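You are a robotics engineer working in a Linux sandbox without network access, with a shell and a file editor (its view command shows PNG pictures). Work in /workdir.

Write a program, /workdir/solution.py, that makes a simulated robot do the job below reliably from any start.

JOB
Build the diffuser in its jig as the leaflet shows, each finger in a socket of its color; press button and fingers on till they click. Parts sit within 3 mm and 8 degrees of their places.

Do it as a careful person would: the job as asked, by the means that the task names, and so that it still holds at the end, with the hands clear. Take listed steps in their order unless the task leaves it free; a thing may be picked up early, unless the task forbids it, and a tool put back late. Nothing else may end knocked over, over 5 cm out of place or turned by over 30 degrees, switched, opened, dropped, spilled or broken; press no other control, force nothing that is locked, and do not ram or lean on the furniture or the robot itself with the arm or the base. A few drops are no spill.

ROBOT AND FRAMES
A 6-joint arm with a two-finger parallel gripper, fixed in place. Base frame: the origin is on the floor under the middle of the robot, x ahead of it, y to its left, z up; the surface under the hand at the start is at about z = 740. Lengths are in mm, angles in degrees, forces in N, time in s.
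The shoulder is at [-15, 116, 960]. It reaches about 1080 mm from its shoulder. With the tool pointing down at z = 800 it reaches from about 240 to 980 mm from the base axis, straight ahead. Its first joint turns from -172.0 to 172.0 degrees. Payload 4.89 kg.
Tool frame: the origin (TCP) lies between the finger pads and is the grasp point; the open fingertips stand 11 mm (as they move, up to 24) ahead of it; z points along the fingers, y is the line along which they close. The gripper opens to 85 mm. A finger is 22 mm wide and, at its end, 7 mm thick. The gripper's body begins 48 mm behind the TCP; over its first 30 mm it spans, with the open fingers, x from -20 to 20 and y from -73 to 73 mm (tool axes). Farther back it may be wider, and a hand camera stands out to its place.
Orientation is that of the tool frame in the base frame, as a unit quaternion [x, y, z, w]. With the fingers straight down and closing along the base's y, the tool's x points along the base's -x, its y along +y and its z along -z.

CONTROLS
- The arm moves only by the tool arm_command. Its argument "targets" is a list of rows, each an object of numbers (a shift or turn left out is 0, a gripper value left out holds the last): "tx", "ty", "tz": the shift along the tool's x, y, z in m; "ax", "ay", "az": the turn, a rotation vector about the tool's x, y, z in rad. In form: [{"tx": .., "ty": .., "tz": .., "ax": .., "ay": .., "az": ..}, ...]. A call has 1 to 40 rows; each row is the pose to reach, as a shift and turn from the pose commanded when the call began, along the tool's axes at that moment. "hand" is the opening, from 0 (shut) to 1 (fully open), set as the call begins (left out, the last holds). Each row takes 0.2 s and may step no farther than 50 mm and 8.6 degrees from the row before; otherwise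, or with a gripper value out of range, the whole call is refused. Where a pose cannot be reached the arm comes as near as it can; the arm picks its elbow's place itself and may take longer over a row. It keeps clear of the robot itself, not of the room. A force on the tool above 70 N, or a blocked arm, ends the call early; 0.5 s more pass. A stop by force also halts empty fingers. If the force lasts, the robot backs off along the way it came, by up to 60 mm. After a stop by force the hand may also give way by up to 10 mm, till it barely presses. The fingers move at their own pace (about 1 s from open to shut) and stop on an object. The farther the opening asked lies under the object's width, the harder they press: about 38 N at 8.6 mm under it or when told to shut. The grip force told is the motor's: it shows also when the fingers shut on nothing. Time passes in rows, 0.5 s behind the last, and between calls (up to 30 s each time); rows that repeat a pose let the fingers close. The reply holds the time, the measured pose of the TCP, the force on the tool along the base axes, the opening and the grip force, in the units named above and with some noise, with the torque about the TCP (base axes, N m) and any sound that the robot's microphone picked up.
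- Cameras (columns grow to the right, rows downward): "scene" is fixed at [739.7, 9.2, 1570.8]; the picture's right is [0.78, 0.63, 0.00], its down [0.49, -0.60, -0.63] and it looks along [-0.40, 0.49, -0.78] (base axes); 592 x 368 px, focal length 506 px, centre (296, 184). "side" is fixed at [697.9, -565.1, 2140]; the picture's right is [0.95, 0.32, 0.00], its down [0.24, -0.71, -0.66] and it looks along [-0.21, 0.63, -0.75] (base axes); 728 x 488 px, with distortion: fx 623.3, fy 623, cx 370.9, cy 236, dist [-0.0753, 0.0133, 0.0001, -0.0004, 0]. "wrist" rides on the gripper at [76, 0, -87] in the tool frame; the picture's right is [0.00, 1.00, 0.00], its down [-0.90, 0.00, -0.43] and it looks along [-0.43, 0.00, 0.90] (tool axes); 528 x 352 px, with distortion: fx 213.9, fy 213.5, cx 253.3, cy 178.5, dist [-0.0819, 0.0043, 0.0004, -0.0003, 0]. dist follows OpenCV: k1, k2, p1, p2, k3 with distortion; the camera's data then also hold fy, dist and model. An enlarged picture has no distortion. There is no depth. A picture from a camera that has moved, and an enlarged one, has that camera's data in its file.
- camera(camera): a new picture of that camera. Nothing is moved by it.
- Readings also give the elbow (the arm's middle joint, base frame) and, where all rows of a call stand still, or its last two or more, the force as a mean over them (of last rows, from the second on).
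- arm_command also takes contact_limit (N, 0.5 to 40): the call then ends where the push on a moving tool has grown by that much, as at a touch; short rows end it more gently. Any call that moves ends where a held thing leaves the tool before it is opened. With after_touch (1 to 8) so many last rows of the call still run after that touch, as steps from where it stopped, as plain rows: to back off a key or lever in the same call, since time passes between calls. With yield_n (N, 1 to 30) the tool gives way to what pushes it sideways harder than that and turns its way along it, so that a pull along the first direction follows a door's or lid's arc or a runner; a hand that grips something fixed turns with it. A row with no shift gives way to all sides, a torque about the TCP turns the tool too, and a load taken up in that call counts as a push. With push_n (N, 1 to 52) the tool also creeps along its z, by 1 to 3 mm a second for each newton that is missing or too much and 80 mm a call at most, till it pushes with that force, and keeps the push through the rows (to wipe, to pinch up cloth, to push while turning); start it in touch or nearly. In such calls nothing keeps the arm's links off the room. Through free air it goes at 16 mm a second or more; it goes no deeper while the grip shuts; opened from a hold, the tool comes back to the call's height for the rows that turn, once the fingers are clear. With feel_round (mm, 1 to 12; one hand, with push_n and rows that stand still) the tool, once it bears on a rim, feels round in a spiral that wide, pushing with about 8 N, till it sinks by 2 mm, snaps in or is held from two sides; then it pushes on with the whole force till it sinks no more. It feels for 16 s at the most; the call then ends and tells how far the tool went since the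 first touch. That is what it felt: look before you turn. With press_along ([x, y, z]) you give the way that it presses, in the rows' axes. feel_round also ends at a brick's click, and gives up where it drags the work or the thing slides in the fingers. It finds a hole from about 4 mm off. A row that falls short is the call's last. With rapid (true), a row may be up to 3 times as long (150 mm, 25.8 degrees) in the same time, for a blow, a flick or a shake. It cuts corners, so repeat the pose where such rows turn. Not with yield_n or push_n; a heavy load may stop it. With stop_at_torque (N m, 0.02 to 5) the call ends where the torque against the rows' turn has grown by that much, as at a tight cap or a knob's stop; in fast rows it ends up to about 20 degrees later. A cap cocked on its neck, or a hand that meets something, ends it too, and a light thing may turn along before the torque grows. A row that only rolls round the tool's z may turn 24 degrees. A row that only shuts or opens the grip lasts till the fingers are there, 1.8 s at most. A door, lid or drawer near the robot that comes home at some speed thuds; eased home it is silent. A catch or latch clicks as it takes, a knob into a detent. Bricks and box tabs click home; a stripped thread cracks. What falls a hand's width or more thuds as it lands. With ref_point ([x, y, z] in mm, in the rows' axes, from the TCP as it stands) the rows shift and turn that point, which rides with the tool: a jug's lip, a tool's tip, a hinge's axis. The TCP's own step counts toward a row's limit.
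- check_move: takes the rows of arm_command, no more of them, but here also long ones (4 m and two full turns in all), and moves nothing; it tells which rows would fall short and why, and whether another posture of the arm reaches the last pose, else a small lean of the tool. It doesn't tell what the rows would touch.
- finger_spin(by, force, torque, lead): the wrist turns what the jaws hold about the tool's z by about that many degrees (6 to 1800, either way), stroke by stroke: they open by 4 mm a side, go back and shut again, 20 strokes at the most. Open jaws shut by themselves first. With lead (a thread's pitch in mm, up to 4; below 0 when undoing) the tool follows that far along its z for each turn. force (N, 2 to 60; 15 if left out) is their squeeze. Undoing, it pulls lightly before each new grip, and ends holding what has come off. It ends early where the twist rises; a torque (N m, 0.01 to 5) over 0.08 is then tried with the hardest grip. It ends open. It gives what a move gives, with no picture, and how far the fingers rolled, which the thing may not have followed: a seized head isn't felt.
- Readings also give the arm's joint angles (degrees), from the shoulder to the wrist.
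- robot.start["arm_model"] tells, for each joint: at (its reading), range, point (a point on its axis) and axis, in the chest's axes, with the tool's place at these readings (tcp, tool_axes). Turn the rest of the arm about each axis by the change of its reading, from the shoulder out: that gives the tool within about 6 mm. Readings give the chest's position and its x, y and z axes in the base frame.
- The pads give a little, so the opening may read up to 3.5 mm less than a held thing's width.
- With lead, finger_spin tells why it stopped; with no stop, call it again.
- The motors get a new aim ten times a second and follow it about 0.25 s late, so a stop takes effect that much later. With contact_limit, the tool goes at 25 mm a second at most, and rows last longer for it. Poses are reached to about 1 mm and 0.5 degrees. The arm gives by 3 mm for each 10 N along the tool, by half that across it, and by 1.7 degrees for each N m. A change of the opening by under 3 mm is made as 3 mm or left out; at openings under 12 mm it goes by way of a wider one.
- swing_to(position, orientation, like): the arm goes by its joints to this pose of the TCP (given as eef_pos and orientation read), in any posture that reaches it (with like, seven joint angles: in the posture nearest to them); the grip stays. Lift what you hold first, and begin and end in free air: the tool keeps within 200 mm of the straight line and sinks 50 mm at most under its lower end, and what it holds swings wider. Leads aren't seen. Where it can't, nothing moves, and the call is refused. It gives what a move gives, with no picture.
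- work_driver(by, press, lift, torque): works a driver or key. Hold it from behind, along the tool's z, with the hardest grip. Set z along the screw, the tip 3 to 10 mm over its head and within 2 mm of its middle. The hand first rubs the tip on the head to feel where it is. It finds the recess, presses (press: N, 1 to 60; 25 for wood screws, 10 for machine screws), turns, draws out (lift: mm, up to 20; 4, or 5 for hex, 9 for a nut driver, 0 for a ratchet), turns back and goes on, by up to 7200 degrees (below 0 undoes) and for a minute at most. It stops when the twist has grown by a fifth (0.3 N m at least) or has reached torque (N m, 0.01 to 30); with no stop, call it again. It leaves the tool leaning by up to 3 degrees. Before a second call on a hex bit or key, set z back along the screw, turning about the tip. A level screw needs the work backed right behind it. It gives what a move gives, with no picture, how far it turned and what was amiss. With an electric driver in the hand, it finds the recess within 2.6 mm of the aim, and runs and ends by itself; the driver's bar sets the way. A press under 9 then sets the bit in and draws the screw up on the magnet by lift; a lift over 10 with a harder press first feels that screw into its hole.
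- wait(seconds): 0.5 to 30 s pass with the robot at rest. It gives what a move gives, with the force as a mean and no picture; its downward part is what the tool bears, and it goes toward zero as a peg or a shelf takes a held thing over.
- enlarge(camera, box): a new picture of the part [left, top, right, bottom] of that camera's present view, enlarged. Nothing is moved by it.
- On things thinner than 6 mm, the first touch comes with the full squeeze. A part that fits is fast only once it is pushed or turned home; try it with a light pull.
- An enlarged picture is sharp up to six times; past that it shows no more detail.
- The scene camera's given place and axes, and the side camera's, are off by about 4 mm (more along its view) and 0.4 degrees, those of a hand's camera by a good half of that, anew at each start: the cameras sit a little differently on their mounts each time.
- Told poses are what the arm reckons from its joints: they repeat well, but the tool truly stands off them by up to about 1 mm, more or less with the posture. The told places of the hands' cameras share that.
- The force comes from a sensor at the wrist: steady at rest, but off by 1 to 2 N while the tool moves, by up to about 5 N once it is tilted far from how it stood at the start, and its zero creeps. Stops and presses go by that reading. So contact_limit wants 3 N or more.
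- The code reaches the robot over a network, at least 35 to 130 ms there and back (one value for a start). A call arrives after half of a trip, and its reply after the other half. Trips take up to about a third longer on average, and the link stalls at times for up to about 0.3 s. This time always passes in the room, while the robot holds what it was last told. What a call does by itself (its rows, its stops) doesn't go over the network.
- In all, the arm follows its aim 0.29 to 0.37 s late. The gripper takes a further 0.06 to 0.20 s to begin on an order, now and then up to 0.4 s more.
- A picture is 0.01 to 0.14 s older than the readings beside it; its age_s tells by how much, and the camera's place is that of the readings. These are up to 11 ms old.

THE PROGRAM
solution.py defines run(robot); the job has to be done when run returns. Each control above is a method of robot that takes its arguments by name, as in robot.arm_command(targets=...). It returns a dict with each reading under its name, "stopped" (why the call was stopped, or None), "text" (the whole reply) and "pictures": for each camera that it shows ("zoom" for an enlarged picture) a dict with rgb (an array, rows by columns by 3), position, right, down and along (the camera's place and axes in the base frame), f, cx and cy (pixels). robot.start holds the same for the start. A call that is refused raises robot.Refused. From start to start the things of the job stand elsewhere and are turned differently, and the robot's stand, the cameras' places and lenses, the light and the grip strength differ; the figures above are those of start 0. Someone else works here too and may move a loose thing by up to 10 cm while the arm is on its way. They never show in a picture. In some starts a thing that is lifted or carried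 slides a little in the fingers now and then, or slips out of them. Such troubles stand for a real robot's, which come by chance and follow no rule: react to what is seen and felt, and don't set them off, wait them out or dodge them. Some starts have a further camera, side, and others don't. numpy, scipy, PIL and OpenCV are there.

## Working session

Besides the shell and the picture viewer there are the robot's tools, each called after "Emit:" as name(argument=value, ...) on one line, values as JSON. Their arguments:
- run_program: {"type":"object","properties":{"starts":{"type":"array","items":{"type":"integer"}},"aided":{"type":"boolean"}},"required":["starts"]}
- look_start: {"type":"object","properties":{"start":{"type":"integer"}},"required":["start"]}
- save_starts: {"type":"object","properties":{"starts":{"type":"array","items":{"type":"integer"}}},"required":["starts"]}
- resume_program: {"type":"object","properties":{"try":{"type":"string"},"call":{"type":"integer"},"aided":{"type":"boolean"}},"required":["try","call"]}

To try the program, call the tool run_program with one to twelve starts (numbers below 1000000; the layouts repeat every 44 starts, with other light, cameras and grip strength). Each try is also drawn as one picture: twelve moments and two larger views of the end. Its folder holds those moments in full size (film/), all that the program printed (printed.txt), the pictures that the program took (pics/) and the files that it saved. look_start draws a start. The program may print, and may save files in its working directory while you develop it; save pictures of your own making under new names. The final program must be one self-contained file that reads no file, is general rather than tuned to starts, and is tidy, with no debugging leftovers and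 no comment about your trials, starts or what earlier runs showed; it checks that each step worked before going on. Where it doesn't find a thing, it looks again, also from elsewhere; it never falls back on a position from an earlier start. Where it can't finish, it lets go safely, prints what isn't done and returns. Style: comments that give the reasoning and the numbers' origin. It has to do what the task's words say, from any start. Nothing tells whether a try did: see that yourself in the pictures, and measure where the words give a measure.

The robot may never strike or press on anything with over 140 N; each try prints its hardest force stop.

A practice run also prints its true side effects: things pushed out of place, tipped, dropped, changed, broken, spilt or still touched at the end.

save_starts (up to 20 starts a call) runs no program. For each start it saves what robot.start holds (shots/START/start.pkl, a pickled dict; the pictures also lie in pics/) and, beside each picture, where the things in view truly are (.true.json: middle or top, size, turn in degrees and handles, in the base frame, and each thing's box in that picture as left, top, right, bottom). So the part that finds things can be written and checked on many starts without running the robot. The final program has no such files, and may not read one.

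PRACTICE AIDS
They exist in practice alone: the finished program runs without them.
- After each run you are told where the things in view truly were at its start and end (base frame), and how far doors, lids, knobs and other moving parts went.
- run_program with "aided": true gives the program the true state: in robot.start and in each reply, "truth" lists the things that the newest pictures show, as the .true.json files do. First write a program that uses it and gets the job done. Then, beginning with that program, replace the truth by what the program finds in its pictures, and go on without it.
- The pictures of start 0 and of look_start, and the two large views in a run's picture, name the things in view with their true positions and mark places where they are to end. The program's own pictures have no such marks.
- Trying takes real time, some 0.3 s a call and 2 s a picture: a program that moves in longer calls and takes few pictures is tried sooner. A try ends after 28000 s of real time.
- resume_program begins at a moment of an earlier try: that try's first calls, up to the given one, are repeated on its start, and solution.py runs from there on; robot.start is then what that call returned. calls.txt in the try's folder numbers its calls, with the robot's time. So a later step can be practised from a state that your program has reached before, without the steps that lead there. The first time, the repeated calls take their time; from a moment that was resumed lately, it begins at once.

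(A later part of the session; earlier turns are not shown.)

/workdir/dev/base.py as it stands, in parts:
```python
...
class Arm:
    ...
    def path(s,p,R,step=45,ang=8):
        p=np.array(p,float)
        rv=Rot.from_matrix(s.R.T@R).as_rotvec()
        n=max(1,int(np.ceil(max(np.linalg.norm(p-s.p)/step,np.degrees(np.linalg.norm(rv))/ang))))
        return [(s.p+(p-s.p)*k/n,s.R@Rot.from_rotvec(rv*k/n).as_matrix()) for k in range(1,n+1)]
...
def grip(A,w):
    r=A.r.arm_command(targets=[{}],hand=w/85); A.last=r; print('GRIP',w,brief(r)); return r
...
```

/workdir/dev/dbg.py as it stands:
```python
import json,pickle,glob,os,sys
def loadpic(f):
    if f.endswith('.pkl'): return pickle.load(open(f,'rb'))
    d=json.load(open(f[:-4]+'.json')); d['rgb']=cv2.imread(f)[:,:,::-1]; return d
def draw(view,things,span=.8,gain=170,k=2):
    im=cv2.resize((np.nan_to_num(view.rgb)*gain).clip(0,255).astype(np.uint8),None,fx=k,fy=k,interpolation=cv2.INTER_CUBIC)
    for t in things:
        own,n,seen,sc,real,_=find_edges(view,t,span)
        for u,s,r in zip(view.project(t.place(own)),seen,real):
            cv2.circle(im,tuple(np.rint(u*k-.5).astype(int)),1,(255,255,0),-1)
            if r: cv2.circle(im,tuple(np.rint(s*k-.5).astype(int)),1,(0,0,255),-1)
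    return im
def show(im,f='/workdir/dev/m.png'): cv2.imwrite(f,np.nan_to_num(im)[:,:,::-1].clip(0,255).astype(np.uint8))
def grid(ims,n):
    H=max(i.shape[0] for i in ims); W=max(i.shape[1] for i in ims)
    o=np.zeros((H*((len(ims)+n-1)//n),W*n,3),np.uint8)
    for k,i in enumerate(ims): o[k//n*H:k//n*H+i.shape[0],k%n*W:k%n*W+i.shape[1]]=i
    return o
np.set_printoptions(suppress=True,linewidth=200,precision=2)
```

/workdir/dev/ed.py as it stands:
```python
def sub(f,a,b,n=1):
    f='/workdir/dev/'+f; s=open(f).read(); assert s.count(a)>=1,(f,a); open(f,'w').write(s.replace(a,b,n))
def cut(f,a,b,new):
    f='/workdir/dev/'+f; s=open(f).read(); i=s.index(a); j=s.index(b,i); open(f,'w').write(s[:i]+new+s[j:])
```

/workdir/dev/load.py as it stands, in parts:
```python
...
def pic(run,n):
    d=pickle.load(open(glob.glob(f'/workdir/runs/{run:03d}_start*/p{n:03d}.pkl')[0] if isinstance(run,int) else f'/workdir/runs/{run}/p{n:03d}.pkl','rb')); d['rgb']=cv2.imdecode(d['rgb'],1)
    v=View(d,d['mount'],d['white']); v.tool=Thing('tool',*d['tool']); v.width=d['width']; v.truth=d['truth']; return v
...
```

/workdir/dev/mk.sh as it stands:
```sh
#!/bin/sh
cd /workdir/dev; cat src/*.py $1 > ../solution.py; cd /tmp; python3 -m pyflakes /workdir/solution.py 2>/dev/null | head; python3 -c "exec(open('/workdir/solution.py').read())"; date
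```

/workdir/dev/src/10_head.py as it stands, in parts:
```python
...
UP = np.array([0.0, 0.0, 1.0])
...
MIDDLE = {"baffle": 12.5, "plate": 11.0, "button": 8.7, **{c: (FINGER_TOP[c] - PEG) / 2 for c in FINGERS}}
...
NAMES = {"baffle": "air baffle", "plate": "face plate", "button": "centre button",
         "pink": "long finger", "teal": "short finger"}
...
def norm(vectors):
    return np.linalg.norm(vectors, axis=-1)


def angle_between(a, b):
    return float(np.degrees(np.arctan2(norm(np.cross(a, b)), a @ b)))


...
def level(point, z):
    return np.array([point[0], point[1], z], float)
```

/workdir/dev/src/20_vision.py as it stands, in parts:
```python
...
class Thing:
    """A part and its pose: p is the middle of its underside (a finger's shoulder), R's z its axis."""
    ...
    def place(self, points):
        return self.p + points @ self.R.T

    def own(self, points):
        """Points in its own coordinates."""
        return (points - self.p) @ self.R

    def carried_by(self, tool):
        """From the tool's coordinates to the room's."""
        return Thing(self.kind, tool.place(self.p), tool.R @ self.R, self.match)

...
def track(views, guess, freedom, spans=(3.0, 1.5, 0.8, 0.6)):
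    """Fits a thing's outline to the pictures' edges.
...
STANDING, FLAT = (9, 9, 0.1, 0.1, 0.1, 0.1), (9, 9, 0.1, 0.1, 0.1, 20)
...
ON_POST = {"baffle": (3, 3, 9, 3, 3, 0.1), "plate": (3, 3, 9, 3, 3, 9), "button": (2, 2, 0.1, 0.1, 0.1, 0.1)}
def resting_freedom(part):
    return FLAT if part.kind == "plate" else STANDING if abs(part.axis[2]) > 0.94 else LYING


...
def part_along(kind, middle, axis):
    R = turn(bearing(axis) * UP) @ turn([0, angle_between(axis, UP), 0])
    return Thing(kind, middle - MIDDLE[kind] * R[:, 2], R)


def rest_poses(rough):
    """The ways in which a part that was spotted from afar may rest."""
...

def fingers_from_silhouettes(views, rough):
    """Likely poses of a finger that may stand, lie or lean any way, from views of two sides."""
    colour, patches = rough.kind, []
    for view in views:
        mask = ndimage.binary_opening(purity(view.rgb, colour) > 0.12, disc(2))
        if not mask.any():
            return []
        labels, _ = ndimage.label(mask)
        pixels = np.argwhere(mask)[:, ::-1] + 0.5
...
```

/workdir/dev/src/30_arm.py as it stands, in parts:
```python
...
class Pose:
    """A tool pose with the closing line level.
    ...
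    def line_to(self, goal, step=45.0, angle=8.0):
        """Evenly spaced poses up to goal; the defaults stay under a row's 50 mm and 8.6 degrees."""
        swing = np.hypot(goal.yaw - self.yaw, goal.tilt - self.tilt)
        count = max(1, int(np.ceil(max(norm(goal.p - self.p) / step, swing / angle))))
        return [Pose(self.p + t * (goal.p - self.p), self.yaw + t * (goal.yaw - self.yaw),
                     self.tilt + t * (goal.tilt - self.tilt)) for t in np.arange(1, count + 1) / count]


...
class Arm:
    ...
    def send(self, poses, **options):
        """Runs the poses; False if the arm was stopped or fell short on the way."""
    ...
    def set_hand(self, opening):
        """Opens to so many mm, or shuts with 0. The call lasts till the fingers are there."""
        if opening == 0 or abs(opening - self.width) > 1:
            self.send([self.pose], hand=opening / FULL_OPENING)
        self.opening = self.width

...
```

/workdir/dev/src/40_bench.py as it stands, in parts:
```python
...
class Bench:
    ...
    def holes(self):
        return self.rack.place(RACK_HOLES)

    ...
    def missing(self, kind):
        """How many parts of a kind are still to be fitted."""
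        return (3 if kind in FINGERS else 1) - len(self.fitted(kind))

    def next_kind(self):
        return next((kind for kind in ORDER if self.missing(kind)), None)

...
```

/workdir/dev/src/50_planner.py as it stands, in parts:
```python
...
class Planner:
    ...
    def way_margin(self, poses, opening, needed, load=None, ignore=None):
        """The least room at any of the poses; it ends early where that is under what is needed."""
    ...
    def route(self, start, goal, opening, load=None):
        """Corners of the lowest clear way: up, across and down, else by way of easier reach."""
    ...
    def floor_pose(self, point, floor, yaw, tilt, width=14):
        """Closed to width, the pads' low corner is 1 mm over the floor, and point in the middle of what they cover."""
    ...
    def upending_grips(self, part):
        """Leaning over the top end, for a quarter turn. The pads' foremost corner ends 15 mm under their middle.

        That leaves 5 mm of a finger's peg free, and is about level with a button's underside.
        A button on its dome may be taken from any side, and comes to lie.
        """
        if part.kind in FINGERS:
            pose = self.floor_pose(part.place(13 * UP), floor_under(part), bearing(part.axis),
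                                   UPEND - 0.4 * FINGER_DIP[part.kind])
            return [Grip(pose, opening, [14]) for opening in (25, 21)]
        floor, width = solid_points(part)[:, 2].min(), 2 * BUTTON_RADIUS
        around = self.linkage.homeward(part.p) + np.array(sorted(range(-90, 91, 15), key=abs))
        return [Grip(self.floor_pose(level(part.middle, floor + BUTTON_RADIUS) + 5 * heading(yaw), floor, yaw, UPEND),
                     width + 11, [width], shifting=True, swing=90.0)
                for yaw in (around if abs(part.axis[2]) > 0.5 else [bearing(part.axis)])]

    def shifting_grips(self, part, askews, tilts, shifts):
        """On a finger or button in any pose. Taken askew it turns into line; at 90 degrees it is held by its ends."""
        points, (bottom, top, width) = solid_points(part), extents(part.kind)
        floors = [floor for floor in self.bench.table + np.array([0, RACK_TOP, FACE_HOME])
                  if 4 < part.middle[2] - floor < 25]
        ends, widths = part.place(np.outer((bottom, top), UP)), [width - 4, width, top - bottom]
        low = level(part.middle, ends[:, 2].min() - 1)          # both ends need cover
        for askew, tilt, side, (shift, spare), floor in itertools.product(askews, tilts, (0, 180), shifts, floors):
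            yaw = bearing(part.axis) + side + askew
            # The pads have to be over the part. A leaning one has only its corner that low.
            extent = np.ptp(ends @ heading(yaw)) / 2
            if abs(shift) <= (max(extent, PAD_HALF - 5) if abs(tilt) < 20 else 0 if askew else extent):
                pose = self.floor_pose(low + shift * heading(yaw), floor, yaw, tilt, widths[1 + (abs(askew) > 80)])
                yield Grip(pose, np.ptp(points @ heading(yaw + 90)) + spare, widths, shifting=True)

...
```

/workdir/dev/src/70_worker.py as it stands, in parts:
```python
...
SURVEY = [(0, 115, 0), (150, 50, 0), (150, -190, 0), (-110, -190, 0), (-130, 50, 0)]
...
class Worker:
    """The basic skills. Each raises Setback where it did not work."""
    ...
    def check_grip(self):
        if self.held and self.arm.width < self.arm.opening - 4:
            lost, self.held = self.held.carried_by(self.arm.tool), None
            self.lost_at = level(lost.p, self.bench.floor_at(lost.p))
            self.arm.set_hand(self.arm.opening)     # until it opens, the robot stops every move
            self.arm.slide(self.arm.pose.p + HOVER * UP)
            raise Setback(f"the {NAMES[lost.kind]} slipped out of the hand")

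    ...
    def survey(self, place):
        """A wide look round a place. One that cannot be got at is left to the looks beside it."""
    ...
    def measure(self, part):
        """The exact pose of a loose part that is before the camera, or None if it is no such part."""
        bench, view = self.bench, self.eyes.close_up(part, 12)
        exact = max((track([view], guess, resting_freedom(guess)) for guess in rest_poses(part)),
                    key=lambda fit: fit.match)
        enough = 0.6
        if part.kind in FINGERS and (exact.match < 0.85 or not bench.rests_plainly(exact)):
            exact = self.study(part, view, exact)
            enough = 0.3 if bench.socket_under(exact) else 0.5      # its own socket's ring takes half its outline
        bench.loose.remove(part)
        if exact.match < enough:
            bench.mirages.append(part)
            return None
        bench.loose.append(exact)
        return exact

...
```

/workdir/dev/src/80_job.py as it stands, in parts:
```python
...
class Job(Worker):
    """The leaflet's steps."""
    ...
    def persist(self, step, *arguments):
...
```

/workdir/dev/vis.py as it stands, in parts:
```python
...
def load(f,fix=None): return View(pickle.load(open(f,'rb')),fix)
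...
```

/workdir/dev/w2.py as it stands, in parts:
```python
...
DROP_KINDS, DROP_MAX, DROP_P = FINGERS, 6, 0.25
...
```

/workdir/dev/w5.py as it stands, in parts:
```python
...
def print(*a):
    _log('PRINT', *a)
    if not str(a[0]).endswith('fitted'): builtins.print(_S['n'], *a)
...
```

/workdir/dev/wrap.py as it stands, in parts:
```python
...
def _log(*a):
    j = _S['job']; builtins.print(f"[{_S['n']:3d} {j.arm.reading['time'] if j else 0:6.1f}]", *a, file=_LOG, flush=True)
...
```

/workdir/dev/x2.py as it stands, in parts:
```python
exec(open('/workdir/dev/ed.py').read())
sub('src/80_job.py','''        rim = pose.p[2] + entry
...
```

View /workdir/dev/m.png

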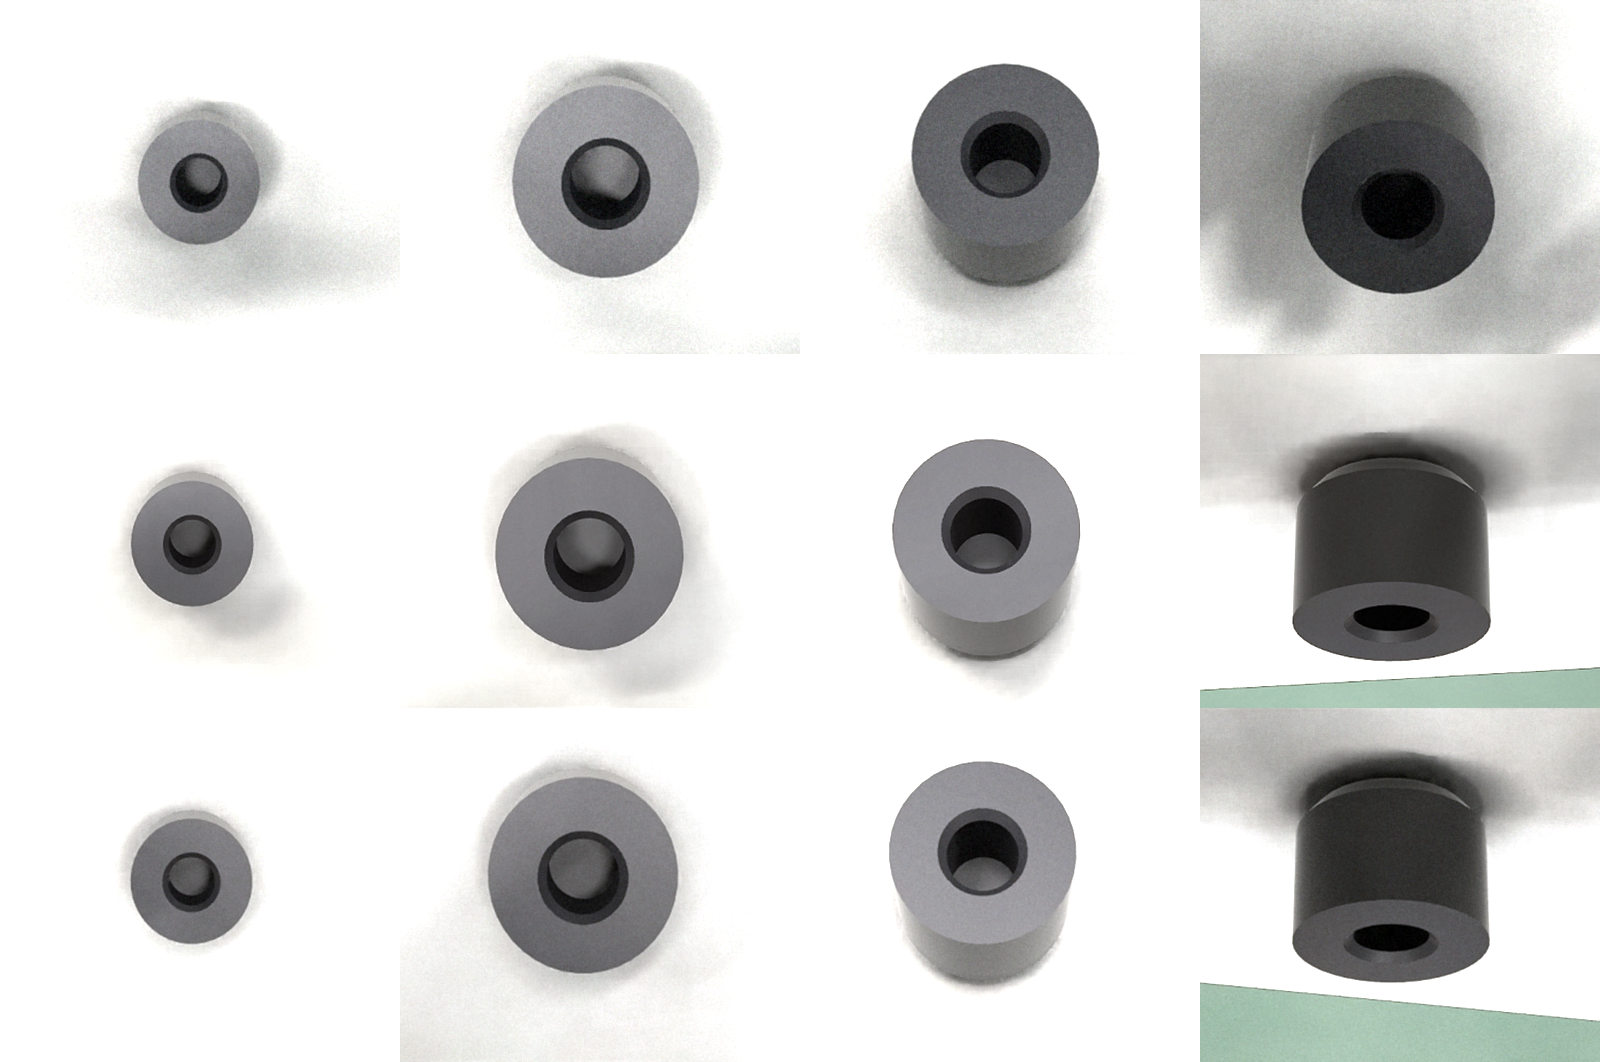

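```bash
cd /workdir/dev; cat > /tmp/e.py <<'E'
exec(open('/workdir/dev/ed.py').read())
import glob,re,os
os.chdir('/workdir/dev')
V,S,P,W,J=[glob.glob(f'src/{n}_*')[0] for n in (20,25,50,70,80)]
sub(P,'''        low = level(part.middle, ends[:, 2].min() - 1)          # both ends need cover
''','')
sub(P,'''                pose = self.floor_pose(low + shift''','''                low = level(part.middle, max(ends[:, 2].min() - 1, floor + 3.5))     # both ends need cover
                pose = self.floor_pose(low + shift''')
sub(P,'np.array(sorted(range(-90, 91, 15), key=abs))','np.array(sorted(range(-165, 166, 15), key=abs))')
sub(V,'''def fingers_from_silhouettes(''','''def best_rest_pose(view, rough):
    best = max((track([view], guess, resting_freedom(guess)) for guess in rest_poses(rough)), key=lambda fit: fit.match)
    if best.kind == "button" and best.upright:
        # On its dome it has much the same outline, but shows its bore, which is as wide as the rack's holes.
        bore = Thing("hole", best.place(2 * MIDDLE["button"] * UP), np.eye(3))
        if track([view], bore, ON_POST["button"]).match > 0.5:
            return track([view], part_along("button", best.middle, -UP), STANDING)
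    return best


def fingers_from_silhouettes(''')
sub(W,'''        exact = max((track([view], guess, resting_freedom(guess)) for guess in rest_poses(part)),
                    key=lambda fit: fit.match)
        enough = 0.6
''','''        exact, enough = best_rest_pose(view, part), 0.6
''')
E
python3 /tmp/e.py; cat > t29.py <<'E'
exec(open('/workdir/dev/load.py').read())
import re
from multiprocessing import Pool
jobs=[]
for f in sorted(glob.glob('/workdir/runs/*/log.txt')):
    run=f.split('/')[-2]
    if int(run[:3])<14: continue
    L=open(f).read().splitlines()
    for i,l in enumerate(L):
        m=re.match(r'\[ *(\d+) .*track <button \[(.*?)\] ax\[(.*?)\] .* m([\d.]+)>',l)
        if m and i and ' loose ' in L[i-1]:
            p=np.array(m[2].split(),float)
            if p[2]<835 and os.path.exists(f'/workdir/runs/{run}/p{int(m[1]):03d}.pkl'): jobs.append((run,int(m[1]),p,l.split('tilt')[-1] if 'tilt' in l else ''))
def job(j):
    run,n,p,t=j; v=pic(run,n); rough=Thing('button',p+[1,-1,0],np.eye(3)); t0=time.time()
    fits=[track([v],g,resting_freedom(g)) for g in rest_poses(rough)]; t0=time.time()-t0
    bore=track([v],Thing('hole',fits[0].place(17.4*UP),np.eye(3)),ON_POST['button']).match
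    return round(fits[0].match,2),round(max(f.match for f in fits[1:]),2),round(bore,2),run,n,t,round(t0,1)
R=Pool(2).map(job,jobs)
print(len(R))
for r in sorted(R,key=lambda r:r[0]-r[1])[:22]: print(r)
print()
for r in sorted(R,key=lambda r:-r[2])[:8]: print(r)
E
time python3 t29.py
```

```text
66
(0.43, 1.0, 0.12, '039_start3', 77, ' 88 yaw -51.0', 0.4)
(0.46, 0.98, 0.14, '039_start17', 95, ' 90 yaw -31.0', 0.5)
(0.49, 0.92, 0.19, '039_start17', 54, ' 90 yaw -62.0', 0.4)
(0.42, 0.85, 0.14, '039_start42', 43, ' 90 yaw 143.0', 0.5)
(0.42, 0.76, 0.19, '039_start3', 46, ' 88 yaw -55.0', 0.5)
(0.76, 0.53, 1.0, '039_start42', 55, ' 180 yaw 105.0', 0.5)
(0.74, 0.47, 1.0, '039_start3', 58, ' 180 yaw -102.0', 0.5)
(0.78, 0.49, 1.0, '039_start17', 68, ' 180 yaw -6.0', 0.5)
(0.82, 0.52, 0.24, '039_start42', 31, ' 0 yaw 180.0', 0.5)
(0.82, 0.51, 0.0, '029_start135', 98, ' 0 yaw 8.0', 0.5)
(0.82, 0.49, 0.0, '016_start47', 94, ' 0 yaw 8.0', 0.5)
(0.8, 0.47, 0.0, '019_start91', 71, ' 0 yaw 8.0', 0.5)
(0.86, 0.52, 0.0, '023_start95', 73, ' 0 yaw -164.0', 0.5)
(0.86, 0.52, 0.0, '024_start95', 69, ' 0 yaw -164.0', 0.5)
(0.8, 0.46, 0.0, '017_start48', 67, ' 0 yaw 83.0', 0.5)
(0.8, 0.46, 0.0, '019_start88', 71, ' 0 yaw 72.0', 0.5)
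(0.82, 0.47, 0.0, '014_start3', 87, ' 0 yaw 8.0', 0.5)
(0.85, 0.49, 0.0, '017_start53', 102, ' 0 yaw 124.0', 0.5)
(0.81, 0.45, 0.24, '016_start46', 71, ' 0 yaw -169.0', 0.5)
(0.85, 0.48, 0.26, '014_start4', 68, ' 0 yaw 83.0', 0.5)
(0.84, 0.47, 0.0, '017_start48', 83, ' 0 yaw 74.0', 0.5)
(0.85, 0.48, 0.0, '039_start3', 31, ' 0 yaw 8.0', 0.5)

(0.78, 0.49, 1.0, '039_start17', 68, ' 180 yaw -6.0', 0.5)
(0.74, 0.47, 1.0, '039_start3', 58, ' 180 yaw -102.0', 0.5)
(0.76, 0.53, 1.0, '039_start42', 55, ' 180 yaw 105.0', 0.5)
(0.86, 0.44, 0.27, '014_start2', 65, ' 0 yaw -169.0', 0.5)
(0.85, 0.48, 0.26, '014_start4', 68, ' 0 yaw 83.0', 0.5)
(0.81, 0.45, 0.24, '016_start46', 71, ' 0 yaw -169.0', 0.5)
(0.82, 0.52, 0.24, '039_start42', 31, ' 0 yaw 180.0', 0.5)
(0.86, 0.44, 0.21, '015_start44', 65, ' 0 yaw 72.0', 0.5)
real	0m18.732s
user	0m33.827s
sys	0m0.127s
```

```bash
cd /workdir/dev; sed -i 's/ON_POST\["button"\]).match > 0.5:/ON_POST["button"]).match > 0.6:/' src/20_*.py; cat > drop2.py <<'E'


# ---- development only: deliberate drops with a leaning hand; the job ends after STOP_AFTER
import random as _random
_travel = Worker.travel
_D = {'rng': None, 'n': {}}
def _travel2(self, goal):
    if _D['rng'] is None: _D['rng'] = _random.Random(int(np.asarray(self.robot.start['pictures']['wrist']['rgb']).sum()))
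    rng = _D['rng']
    if self.held and goal is not None and self.held.kind in DROP_KINDS and _D['n'].get(self.held.kind, 0) < DROP_MAX and not self.grip.shifting:
        corners = self.planner.route(self.arm.pose, goal, self.arm.opening, self.held)
        poses, last = [], self.arm.pose
        for corner in corners:
            if norm(corner.p - last.p) + abs(corner.yaw - last.yaw) + abs(corner.tilt - last.tilt) > 0.5:
                poses += last.line_to(corner, 25) + [corner]; last = corner
        k = rng.randrange(min(3, len(poses) - 1), len(poses)); _D['n'][self.held.kind] = _D['n'].get(self.held.kind, 0) + 1
        self.arm.send(poses[:k] + [poses[k - 1]]); self.check_grip()
        for _ in range(9):
            g = Pose(self.arm.pose.p + 10 * UP, self.arm.pose.yaw, rng.uniform(*DROP_TILT))
            if self.planner.way_margin(self.arm.pose.line_to(g), self.arm.opening, 5, self.held) > 5:
                self.arm.send(self.arm.pose.line_to(g) + [g]); break
        w = self.arm.opening; lost = self.held.carried_by(self.arm.tool)
        builtins.print(_S['n'], 'DROP', lost.kind, self.bench.station.own(lost.p).round(), 'tilt', round(angle_between(lost.axis, UP)))
        _log('DROP', lost.kind, self.bench.station.own(lost.p).round())
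        self.arm.set_hand(w + 6); self.arm.set_hand(0); self.arm.opening = w; self.check_grip()
    return _travel(self, goal)
Worker.travel = _travel2
_take = Worker.take
def _take2(self, part):
    if not part.upright: builtins.print(_S['n'], 'toppled', part.kind, self.bench.station.own(part.middle).round(), round(angle_between(part.axis, UP)), 'm', round(part.match, 2))
    return _take(self, part)
Worker.take = _take2
def _build(self):
    self.persist(self.find_station); self.persist(self.find_leaflet)
    for place in self.bench.station.place(np.array(SURVEY)): self.survey(place)
    self.persist(self.look_into_bowl)
    while self.bench.missing(STOP_AFTER):
        kind = self.bench.next_kind(); self.persist(self.fit_on_post, kind); print(f"{NAMES[kind]} fitted")
Job.build = _build
E
(cat wrap.py drop2.py; echo "DROP_KINDS, DROP_MAX, DROP_TILT, STOP_AFTER = ('button',), 3, (25, 60), 'button'") > w6.py; ./mk.sh w6.py
```

```text
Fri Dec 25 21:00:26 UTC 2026
```

Emit:
run_program(starts=[42,3,5,8,17,38], aided=true)

```text
start 42: the program ran to its end; ended at 2918 s after 1654 calls; force stops 0; side effects: none; picture: runs/040_start42/film.png
truly, at the start (base frame, mm): air baffle middle [311.0, 620.0, 752.0], turned 146.0 degrees; face plate middle [370.0, 766.0, 751.0], turned -41.0 degrees; center button middle [305.0, 449.0, 749.0], turned 180.0 degrees; long finger middle [347.0, 381.0, 747.0], turned -144.0 degrees; long finger middle [405.0, 488.0, 747.0], turned -85.0 degrees; long finger middle [309.0, 528.0, 747.0], turned -121.0 degrees; short finger middle [623.0, 488.0, 747.0], turned -173.0 degrees; short finger middle [463.0, 370.0, 747.0], turned 134.0 degrees; short finger middle [615.0, 552.0, 747.0], turned -103.0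 degrees; diffuser bowl middle [456.0, 626.0, 796.0], turned -45.0 degrees; red gift box lid flap middle [450.0, 293.0, 741.0], turned to -0.0 degrees (shut 90.0, open 0.0); red gift box right lid wing middle [584.0, 311.0, 741.0], turned to 0.0 degrees (shut 90.0, open 0.0); red gift box lid middle [510.0, 232.0, 741.0], turned to -0.0 degrees (shut 90.0, open 0.0); folding brush middle [695.0, 342.0, 750.0], turned -42.0 degrees; red gift box left lid wing middle [432.0, 158.0, 741.0], turned to 0.0 degrees (shut 90.0, open 0.0); red gift box right back ear middle [661.0, 252.0, 741.0], turned to 0.0 degrees (shut 90.0, open 0.0)
truly, at the end (base frame, mm): air baffle middle [456.0, 626.0, 809.0], turned 98.0 degrees; face plate middle [456.0, 626.0, 830.0], turned -45.0 degrees; center button middle [348.0, 493.0, 749.0], turned 84.0 degrees; long finger middle [347.0, 381.0, 747.0], turned -144.0 degrees; long finger middle [405.0, 488.0, 747.0], turned -85.0 degrees; long finger middle [309.0, 528.0, 747.0], turned -121.0 degrees; short finger middle [623.0, 488.0, 747.0], turned -173.0 degrees; short finger middle [463.0, 370.0, 747.0], turned 134.0 degrees; short finger middle [615.0, 552.0, 747.0], turned -103.0 degrees; diffuser bowl middle [456.0, 626.0, 796.0], turned -45.0 degrees; red gift box lid flap middle [450.0, 293.0, 741.0], turned to -0.0 degrees (shut 90.0, open 0.0); lamp lens middle [179.0, 722.0, 753.0], turned -45.0 degrees; medium roller middle [229.0, 773.0, 771.0], turned -45.0 degrees; red gift box lid middle [510.0, 232.0, 741.0], turned to -0.0 degrees (shut 90.0, open 0.0); red gift box right lid wing middle [584.0, 311.0, 741.0], turned to 0.0 degrees (shut 90.0, open 0.0); heat dial middle [135.0, 766.0, 748.0], turned -5.0 degrees
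truly, parts that move: red gift box lid flap turns from 90 (shut) to 0 (open) degrees: -0 at the start, -0 to -0 on the way, -0 at the end; red gift box right lid wing turns from 90 (shut) to 0 (open) degrees: 0 at the start, 0 to 0 on the way, 0 at the end; red gift box lid turns from 90 (shut) to 0 (open) degrees: -0 at the start, -0 to -0 on the way, -0 at the end; red gift box left lid wing turns from 90 (shut) to 0 (open) degrees: 0 at the start, 0 to 0 on the way, 0 at the end; red gift box right back ear turns from 90 (shut) to 0 (open) degrees: 0 at the start, 0 to 0 on the way, 0 at the end; red gift box back wall turns from 90 (shut) to 0 (open) degrees: -0 at the start, -0 to -0 on the way, -0 at the end; red gift box right side turns from 90 (shut) to 0 (open) degrees: -0 at the start, -0 to -0 on the way, -0 at the end; red gift box left back ear turns from 90 (shut) to 0 (open) degrees: 0 at the start, 0 to 0 on the way, 0 at the end
44 trying again: the air baffle slipped out of the hand
98 DROP button [  17. -211.   73.] tilt 52
102 trying again: the centre button slipped out of the hand
274 trying again: no centre button was recognised from close by
420 trying again: no centre button was recognised from close by
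600 trying again: no centre button was recognised from close by
780 trying again: no centre button was recognised from close by
960 trying again: no centre button was recognised from close by
1140 trying again: no centre button was recognised from close by
1320 trying again: no centre button was recognised from close by
1500 trying again: no centre button was recognised from close by
1653 trying again: no centre button was recognised from close by
1653 Stopped: a step failed ten times. Not fitted: centre button, long finger, long finger, long finger, short finger, short finger, short finger.

start 3: the program ran to its end; ended at 423 s after 269 calls; force stops 0; side effects: none; picture: runs/040_start3/film.png
truly, at the start (base frame, mm): air baffle middle [216.0, 449.0, 752.0], turned -164.0 degrees; face plate middle [358.0, 697.0, 751.0], turned -139.0 degrees; center button middle [317.0, 474.0, 749.0], turned 8.0 degrees; long finger middle [540.0, 330.0, 747.0], turned 176.0 degrees; long finger middle [394.0, 470.0, 747.0], turned 150.0 degrees; long finger middle [412.0, 362.0, 747.0], turned -175.0 degrees; short finger middle [480.0, 354.0, 747.0], turned -42.0 degrees; short finger middle [326.0, 602.0, 747.0], turned -46.0 degrees; short finger middle [323.0, 549.0, 747.0], turned 108.0 degrees; diffuser bowl middle [456.0, 555.0, 796.0], turned -45.0 degrees; medium roller middle [229.0, 703.0, 771.0], turned -45.0 degrees; lamp lens middle [179.0, 652.0, 753.0], turned -45.0 degrees; large roller middle [280.0, 753.0, 771.0], turned -45.0 degrees; small roller middle [186.0, 746.0, 771.0], turned -45.0 degrees; heat dial middle [135.0, 695.0, 748.0], turned -5.0 degrees; large roller middle [237.0, 797.0, 771.0], turned -45.0 degrees
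truly, at the end (base frame, mm): air baffle middle [456.0, 555.0, 809.0], turned 161.0 degrees; face plate middle [456.0, 555.0, 830.0], turned -165.0 degrees; center button middle [456.0, 555.0, 850.0], turned -65.0 degrees; long finger middle [540.0, 330.0, 747.0], turned 176.0 degrees; long finger middle [394.0, 470.0, 747.0], turned 150.0 degrees; long finger middle [412.0, 362.0, 747.0], turned -175.0 degrees; short finger middle [480.0, 354.0, 747.0], turned -42.0 degrees; short finger middle [320.0, 709.0, 747.0], turned 67.0 degrees; short finger middle [323.0, 549.0, 747.0], turned 108.0 degrees; diffuser bowl middle [456.0, 555.0, 796.0], turned -45.0 degrees; red gift box lid flap middle [450.0, 222.0, 741.0], turned to -0.0 degrees (shut 90.0, open 0.0); lamp lens middle [179.0, 652.0, 753.0], turned -45.0 degrees; medium roller middle [229.0, 703.0, 771.0], turned -45.0 degrees; red gift box lid middle [510.0, 162.0, 741.0], turned to -0.0 degrees (shut 90.0, open 0.0); red gift box right lid wing middle [584.0, 240.0, 741.0], turned to 0.0 degrees (shut 90.0, open 0.0); red gift box left lid wing middle [432.0, 87.0, 741.0], turned to 0.0 degrees (shut 90.0, open 0.0)
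truly, parts that move: red gift box right lid wing turns from 90 (shut) to 0 (open) degrees: 0 at the start, 0 to 0 on the way, 0 at the end; red gift box lid flap turns from 90 (shut) to 0 (open) degrees: -0 at the start, -0 to -0 on the way, -0 at the end; red gift box right back ear turns from 90 (shut) to 0 (open) degrees: 0 at the start, 0 to 0 on the way, 0 at the end; red gift box lid turns from 90 (shut) to 0 (open) degrees: -0 at the start, -0 to -0 on the way, -0 at the end; red gift box back wall turns from 90 (shut) to 0 (open) degrees: -0 at the start, -0 to -0 on the way, -0 at the end; red gift box left lid wing turns from 90 (shut) to 0 (open) degrees: 0 at the start, 0 to 0 on the way, 0 at the end
44 trying again: the air baffle slipped out of the hand
93 DROP button [-14. -79. 132.] tilt 48
97 trying again: the centre button slipped out of the hand
110 DROP button [-49. -60. 154.] tilt 63
114 trying again: the centre button slipped out of the hand
119 toppled button [-117.  -41.    9.] 180 m 0.66
129 trying again: the centre button first had to be freed or turned over
171 trying again: no centre button was recognised from close by
215 trying again: no centre button was recognised from close by
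218 toppled button [  -6. -227.   11.] 90 m 1.0
231 trying again: the centre button first had to be freed or turned over
242 DROP button [   0. -204.   71.] tilt 46
246 trying again: the centre button slipped out of the hand

start 5: the program ran to its end; ended at 747 s after 419 calls; force stops 0; side effects: none; picture: runs/040_start5/film.png
truly, at the start (base frame, mm): air baffle middle [268.0, 533.0, 752.0], turned -170.0 degrees; face plate middle [358.0, 838.0, 751.0], turned -48.0 degrees; center button middle [266.0, 777.0, 749.0], turned -34.0 degrees; long finger middle [394.0, 399.0, 747.0], turned -80.0 degrees; long finger middle [325.0, 467.0, 747.0], turned -74.0 degrees; long finger middle [312.0, 629.0, 747.0], turned 88.0 degrees; short finger middle [479.0, 762.0, 747.0], turned 19.0 degrees; short finger middle [591.0, 451.0, 747.0], turned 118.0 degrees; short finger middle [537.0, 673.0, 747.0], turned -12.0 degrees; lamp lens middle [143.0, 758.0, 753.0], turned -45.0 degrees; diffuser bowl middle [421.0, 661.0, 796.0], turned -45.0 degrees; medium roller middle [194.0, 809.0, 771.0], turned -45.0 degrees; heat dial middle [99.0, 802.0, 748.0], turned -5.0 degrees; small roller middle [150.0, 852.0, 771.0], turned -45.0 degrees; large roller middle [245.0, 859.0, 771.0], turned -45.0 degrees; small roller middle [56.0, 845.0, 771.0], turned -45.0 degrees
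truly, at the end (base frame, mm): air baffle middle [420.0, 661.0, 809.0], turned -177.0 degrees; face plate middle [420.0, 660.0, 830.0], turned -45.0 degrees; center button middle [394.0, 629.0, 836.0], turned 115.0 degrees; long finger middle [394.0, 399.0, 747.0], turned -80.0 degrees; long finger middle [325.0, 467.0, 747.0], turned -74.0 degrees; long finger middle [288.0, 628.0, 747.0], turned -65.0 degrees; short finger middle [479.0, 762.0, 747.0], turned 19.0 degrees; short finger middle [591.0, 451.0, 747.0], turned 118.0 degrees; short finger middle [537.0, 673.0, 747.0], turned -12.0 degrees; diffuser bowl middle [420.0, 661.0, 796.0], turned -45.0 degrees; red gift box lid flap middle [414.0, 328.0, 741.0], turned to -0.0 degrees (shut 90.0, open 0.0); lamp lens middle [143.0, 758.0, 753.0], turned -45.0 degrees; medium roller middle [194.0, 809.0, 771.0], turned -45.0 degrees; red gift box lid middle [475.0, 268.0, 741.0], turned to -0.0 degrees (shut 90.0, open 0.0); red gift box right lid wing middle [549.0, 346.0, 741.0], turned to 0.0 degrees (shut 90.0, open 0.0); red gift box left lid wing middle [396.0, 193.0, 741.0], turned to 0.0 degrees (shut 90.0, open 0.0)
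truly, parts that move: red gift box right lid wing turns from 90 (shut) to 0 (open) degrees: 0 at the start, 0 to 0 on the way, 0 at the end; red gift box lid flap turns from 90 (shut) to 0 (open) degrees: -0 at the start, -0 to -0 on the way, -0 at the end; red gift box lid turns from 90 (shut) to 0 (open) degrees: -0 at the start, -0 to -0 on the way, -0 at the end; red gift box back wall turns from 90 (shut) to 0 (open) degrees: -0 at the start, -0 to -0 on the way, -0 at the end; red gift box left lid wing turns from 90 (shut) to 0 (open) degrees: 0 at the start, 0 to 0 on the way, 0 at the end; red gift box right back ear turns from 90 (shut) to 0 (open) degrees: 0 at the start, 0 to 0 on the way, 0 at the end; red gift box left back ear turns from 90 (shut) to 0 (open) degrees: 0 at the start, 0 to 0 on the way, 0 at the end; red gift box right side turns from 90 (shut) to 0 (open) degrees: -0 at the start, -0 to -0 on the way, -0 at the end
53 trying again: the face plate is no longer where it was
87 DROP button [-97. -25. 110.] tilt 29
91 trying again: the centre button slipped out of the hand
152 toppled button [ 107. -362.   11.] 90 m 0.96
162 trying again: the centre button first had to be freed or turned over
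174 DROP button [  3. -36. 146.] tilt 33
178 trying again: the centre button slipped out of the hand
214 trying again: no centre button was found
248 trying again: no centre button was found
282 trying again: no centre button was found
316 trying again: no centre button was found
350 trying again: no centre button was found
384 trying again: no centre button was found
418 trying again: no centre button was found
418 Stopped: a step failed ten times. Not fitted: centre button, long finger, long finger, long finger, short finger, short finger, short finger.

start 8: the program ran to its end; ended at 260 s after 173 calls; force stops 0; side effects: none; picture: runs/040_start8/film.png
truly, at the start (base frame, mm): air baffle middle [378.0, 513.0, 752.0], turned 51.0 degrees; face plate middle [488.0, 740.0, 751.0], turned -40.0 degrees; center button middle [745.0, 435.0, 749.0], turned 159.0 degrees; long finger middle [564.0, 673.0, 747.0], turned 70.0 degrees; long finger middle [675.0, 586.0, 747.0], turned -148.0 degrees; long finger middle [398.0, 368.0, 747.0], turned -141.0 degrees; short finger middle [374.0, 242.0, 747.0], turned 178.0 degrees; short finger middle [465.0, 367.0, 747.0], turned 137.0 degrees; short finger middle [445.0, 608.0, 747.0], turned 143.0 degrees; red gift box right side middle [671.0, 154.0, 741.0], turned to -0.0 degrees (shut 90.0, open 0.0); red gift box middle [618.0, 46.0, 741.0], turned 64.0 degrees; red gift box right back ear middle [588.0, 195.0, 741.0], turned to 0.0 degrees (shut 90.0, open 0.0); red gift box back wall middle [532.0, 89.0, 741.0], turned to -0.0 degrees (shut 90.0, open 0.0); red gift box right front ear middle [754.0, 113.0, 741.0], turned to -0.0 degrees (shut 90.0, open 0.0); red gift box front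 wall middle [703.0, 4.0, 741.0], turned to -0.0 degrees (shut 90.0, open 0.0); red gift box wall top middle [732.0, -10.0, 741.0], turned to -0.0 degrees (shut 90.0, open 0.0)
truly, at the end (base frame, mm): air baffle middle [526.0, 554.0, 809.0], turned 43.0 degrees; face plate middle [526.0, 554.0, 830.0], turned -45.0 degrees; center button middle [527.0, 555.0, 850.0], turned -65.0 degrees; long finger middle [564.0, 673.0, 747.0], turned 70.0 degrees; long finger middle [675.0, 586.0, 747.0], turned -148.0 degrees; long finger middle [398.0, 368.0, 747.0], turned -141.0 degrees; short finger middle [374.0, 242.0, 747.0], turned 178.0 degrees; short finger middle [465.0, 367.0, 747.0], turned 137.0 degrees; short finger middle [445.0, 608.0, 747.0], turned 143.0 degrees; diffuser bowl middle [527.0, 555.0, 796.0], turned -45.0 degrees; red gift box right lid wing middle [497.0, 227.0, 741.0], turned to 0.0 degrees (shut 90.0, open 0.0); red gift box lid flap middle [376.0, 167.0, 741.0], turned to 0.0 degrees (shut 90.0, open 0.0); lamp lens middle [249.0, 652.0, 753.0], turned -45.0 degrees; red gift box lid middle [452.0, 129.0, 741.0], turned to -0.0 degrees (shut 90.0, open 0.0); medium roller middle [300.0, 703.0, 771.0], turned -45.0 degrees; red gift box right back ear middle [588.0, 195.0, 741.0], turned to 0.0 degrees (shut 90.0, open 0.0)
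truly, parts that move: red gift box right side turns from 90 (shut) to 0 (open) degrees: -0 at the start, -0 to -0 on the way, -0 at the end; red gift box right back ear turns from 90 (shut) to 0 (open) degrees: 0 at the start, 0 to 0 on the way, 0 at the end; red gift box back wall turns from 90 (shut) to 0 (open) degrees: -0 at the start, -0 to -0 on the way, -0 at the end; red gift box right front ear turns from 90 (shut) to 0 (open) degrees: -0 at the start, -0 to -0 on the way, -0 at the end; red gift box front wall turns from 90 (shut) to 0 (open) degrees: -0 at the start, -0 to -0 on the way, -0 at the end; red gift box wall top turns from 90 (shut) to 0 (open) degrees: -0 at the start, -0 to -0 on the way, -0 at the end; red gift box right lid wing turns from 90 (shut) to 0 (open) degrees: 0 at the start, 0 to 0 on the way, 0 at the end; red gift box lid turns from 90 (shut) to 0 (open) degrees: -0 at the start, -0 to -0 on the way, -0 at the end
79 DROP button [150.  31.  86.] tilt 27
83 trying again: the centre button slipped out of the hand
94 toppled button [175.  48.  11.] 90 m 0.95
106 trying again: the centre button first had to be freed or turned over
118 DROP button [ -9. -59. 139.] tilt 40
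122 trying again: the centre button slipped out of the hand
142 DROP button [ -21. -241.   59.] tilt 40
146 trying again: the centre button slipped out of the hand

start 17: the program ran to its end; ended at 701 s after 392 calls; force stops 0; side effects: none; picture: runs/040_start17/film.png
truly, at the start (base frame, mm): air baffle middle [347.0, 383.0, 752.0], turned 173.0 degrees; face plate middle [299.0, 671.0, 751.0], turned -48.0 degrees; center button middle [400.0, 739.0, 749.0], turned -132.0 degrees; long finger middle [368.0, 493.0, 747.0], turned -103.0 degrees; long finger middle [701.0, 523.0, 747.0], turned -36.0 degrees; long finger middle [631.0, 630.0, 747.0], turned 53.0 degrees; short finger middle [631.0, 429.0, 747.0], turned 30.0 degrees; short finger middle [523.0, 715.0, 747.0], turned -22.0 degrees; short finger middle [467.0, 404.0, 747.0], turned 89.0 degrees; red gift box lid middle [510.0, 232.0, 741.0], turned to -0.0 degrees (shut 90.0, open 0.0); red gift box lid flap middle [450.0, 293.0, 741.0], turned to -0.0 degrees (shut 90.0, open 0.0); red gift box right lid wing middle [584.0, 311.0, 741.0], turned to 0.0 degrees (shut 90.0, open 0.0); red gift box back wall middle [574.0, 169.0, 741.0], turned to -0.0 degrees (shut 90.0, open 0.0); red gift box left lid wing middle [432.0, 158.0, 741.0], turned to 0.0 degrees (shut 90.0, open 0.0); red gift box right back ear middle [661.0, 252.0, 741.0], turned to 0.0 degrees (shut 90.0, open 0.0); red gift box left back ear middle [491.0, 82.0, 741.0], turned to 0.0 degrees (shut 90.0, open 0.0)
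truly, at the end (base frame, mm): air baffle middle [456.0, 626.0, 809.0], turned 177.0 degrees; face plate middle [456.0, 626.0, 830.0], turned -45.0 degrees; center button middle [441.0, 607.0, 838.0], turned 144.0 degrees; long finger middle [368.0, 493.0, 747.0], turned -103.0 degrees; long finger middle [701.0, 523.0, 747.0], turned -36.0 degrees; long finger middle [631.0, 630.0, 747.0], turned 53.0 degrees; short finger middle [631.0, 429.0, 747.0], turned 30.0 degrees; short finger middle [523.0, 715.0, 747.0], turned -22.0 degrees; short finger middle [467.0, 404.0, 747.0], turned 89.0 degrees; diffuser bowl middle [456.0, 626.0, 796.0], turned -45.0 degrees; red gift box lid flap middle [450.0, 293.0, 741.0], turned to -0.0 degrees (shut 90.0, open 0.0); lamp lens middle [179.0, 722.0, 753.0], turned -45.0 degrees; medium roller middle [229.0, 773.0, 771.0], turned -45.0 degrees; red gift box lid middle [510.0, 232.0, 741.0], turned to -0.0 degrees (shut 90.0, open 0.0); red gift box right lid wing middle [584.0, 311.0, 741.0], turned to 0.0 degrees (shut 90.0, open 0.0); red gift box left lid wing middle [432.0, 158.0, 741.0], turned to 0.0 degrees (shut 90.0, open 0.0)
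truly, parts that move: red gift box lid turns from 90 (shut) to 0 (open) degrees: -0 at the start, -0 to -0 on the way, -0 at the end; red gift box lid flap turns from 90 (shut) to 0 (open) degrees: -0 at the start, -0 to -0 on the way, -0 at the end; red gift box right lid wing turns from 90 (shut) to 0 (open) degrees: 0 at the start, 0 to 0 on the way, 0 at the end; red gift box back wall turns from 90 (shut) to 0 (open) degrees: -0 at the start, -0 to -0 on the way, -0 at the end; red gift box left lid wing turns from 90 (shut) to 0 (open) degrees: 0 at the start, 0 to 0 on the way, 0 at the end; red gift box right back ear turns from 90 (shut) to 0 (open) degrees: 0 at the start, 0 to 0 on the way, 0 at the end; red gift box left back ear turns from 90 (shut) to 0 (open) degrees: 0 at the start, 0 to 0 on the way, 0 at the end; red gift box right side turns from 90 (shut) to 0 (open) degrees: -0 at the start, -0 to -0 on the way, -0 at the end
79 DROP button [  1. -13. 155.] tilt 27
83 trying again: the centre button slipped out of the hand
119 trying again: no centre button was found
153 trying again: no centre button was found
187 trying again: no centre button was found
221 trying again: no centre button was found
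255 trying again: no centre button was found
289 trying again: no centre button was found
323 trying again: no centre button was found
357 trying again: no centre button was found
391 trying again: no centre button was found
391 Stopped: a step failed ten times. Not fitted: centre button, long finger, long finger, long finger, short finger, short finger, short finger.

start 38: the program ran to its end; ended at 555 s after 343 calls; force stops 0; side effects: none; picture: runs/040_start38/film.png
truly, at the start (base frame, mm): air baffle middle [559.0, -230.0, 752.0], turned -31.0 degrees; face plate middle [824.0, -32.0, 751.0], turned -93.0 degrees; center button middle [606.0, -151.0, 749.0], turned -167.0 degrees; long finger middle [671.0, -414.0, 747.0], turned 25.0 degrees; long finger middle [726.0, -415.0, 747.0], turned 4.0 degrees; long finger middle [661.0, -113.0, 747.0], turned 115.0 degrees; short finger middle [859.0, -160.0, 747.0], turned 103.0 degrees; short finger middle [635.0, -361.0, 747.0], turned -107.0 degrees; short finger middle [819.0, -372.0, 747.0], turned 170.0 degrees; red gift box left lid wing middle [417.0, -493.0, 741.0], turned to 0.0 degrees (shut 90.0, open 0.0); red gift box left back ear middle [405.0, -589.0, 741.0], turned to 0.0 degrees (shut 90.0, open 0.0); red gift box lid flap middle [525.0, -411.0, 741.0], turned to -0.0 degrees (shut 90.0, open 0.0); red gift box lid middle [525.0, -496.0, 741.0], turned to -0.0 degrees (shut 90.0, open 0.0)
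truly, at the end (base frame, mm): air baffle middle [765.0, -181.0, 809.0], turned -20.0 degrees; face plate middle [765.0, -180.0, 830.0], turned -90.0 degrees; center button middle [402.0, 44.0, 751.0], turned -36.0 degrees; long finger middle [671.0, -414.0, 747.0], turned 25.0 degrees; long finger middle [726.0, -415.0, 747.0], turned 4.0 degrees; long finger middle [661.0, -113.0, 747.0], turned 115.0 degrees; short finger middle [859.0, -160.0, 747.0], turned 103.0 degrees; short finger middle [635.0, -361.0, 747.0], turned -107.0 degrees; short finger middle [819.0, -372.0, 747.0], turned 170.0 degrees; diffuser bowl middle [765.0, -180.0, 796.0], turned -90.0 degrees; red gift box lid flap middle [525.0, -411.0, 741.0], turned to -0.0 degrees (shut 90.0, open 0.0); lamp lens middle [637.0, 85.0, 753.0], turned -90.0 degrees; medium roller middle [709.0, 84.0, 771.0], turned -90.0 degrees; red gift box lid middle [525.0, -496.0, 741.0], turned to -0.0 degrees (shut 90.0, open 0.0); red gift box right lid wing middle [633.0, -493.0, 741.0], turned to 0.0 degrees (shut 90.0, open 0.0); red gift box left lid wing middle [417.0, -493.0, 741.0], turned to 0.0 degrees (shut 90.0, open 0.0)
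truly, parts that move: red gift box left lid wing turns from 90 (shut) to 0 (open) degrees: 0 at the start, 0 to 0 on the way, 0 at the end; red gift box left back ear turns from 90 (shut) to 0 (open) degrees: 0 at the start, 0 to 0 on the way, 0 at the end; red gift box lid flap turns from 90 (shut) to 0 (open) degrees: -0 at the start, -0 to -0 on the way, -0 at the end; red gift box lid turns from 90 (shut) to 0 (open) degrees: -0 at the start, -0 to -0 on the way, -0 at the end; red gift box right lid wing turns from 90 (shut) to 0 (open) degrees: 0 at the start, 0 to 0 on the way, 0 at the end; red gift box right back ear turns from 90 (shut) to 0 (open) degrees: 0 at the start, 0 to 0 on the way, 0 at the end; red gift box back wall turns from 90 (shut) to 0 (open) degrees: -0 at the start, -0 to -0 on the way, -0 at the end; red gift box right side turns from 90 (shut) to 0 (open) degrees: -0 at the start, -0 to -0 on the way, -0 at the end
82 DROP button [-13. -58. 141.] tilt 29
86 trying again: the centre button slipped out of the hand
105 toppled button [-126.    4.   11.] 90 m 0.93
115 trying again: the centre button first had to be freed or turned over
126 DROP button [ -14. -193.   70.] tilt 35
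130 trying again: the centre button slipped out of the hand
143 DROP button [ -9. -61. 143.] tilt 46
147 trying again: the centre button slipped out of the hand
195 trying again: no centre button was recognised from close by
243 trying again: no centre button was recognised from close by
252 toppled button [  -6. -247.    9.] 180 m 0.9
263 trying again: the centre button first had to be freed or turned over
282 toppled button [ -11. -225.   11.] 90 m 1.0
293 trying again: the centre button first had to be freed or turned over
306 trying again: the centre button slipped out of the hand
342 trying again: no centre button was found
342 Stopped: a step failed ten times. Not fitted: centre button, long finger, long finger, long finger, short finger, short finger, short finger.
```

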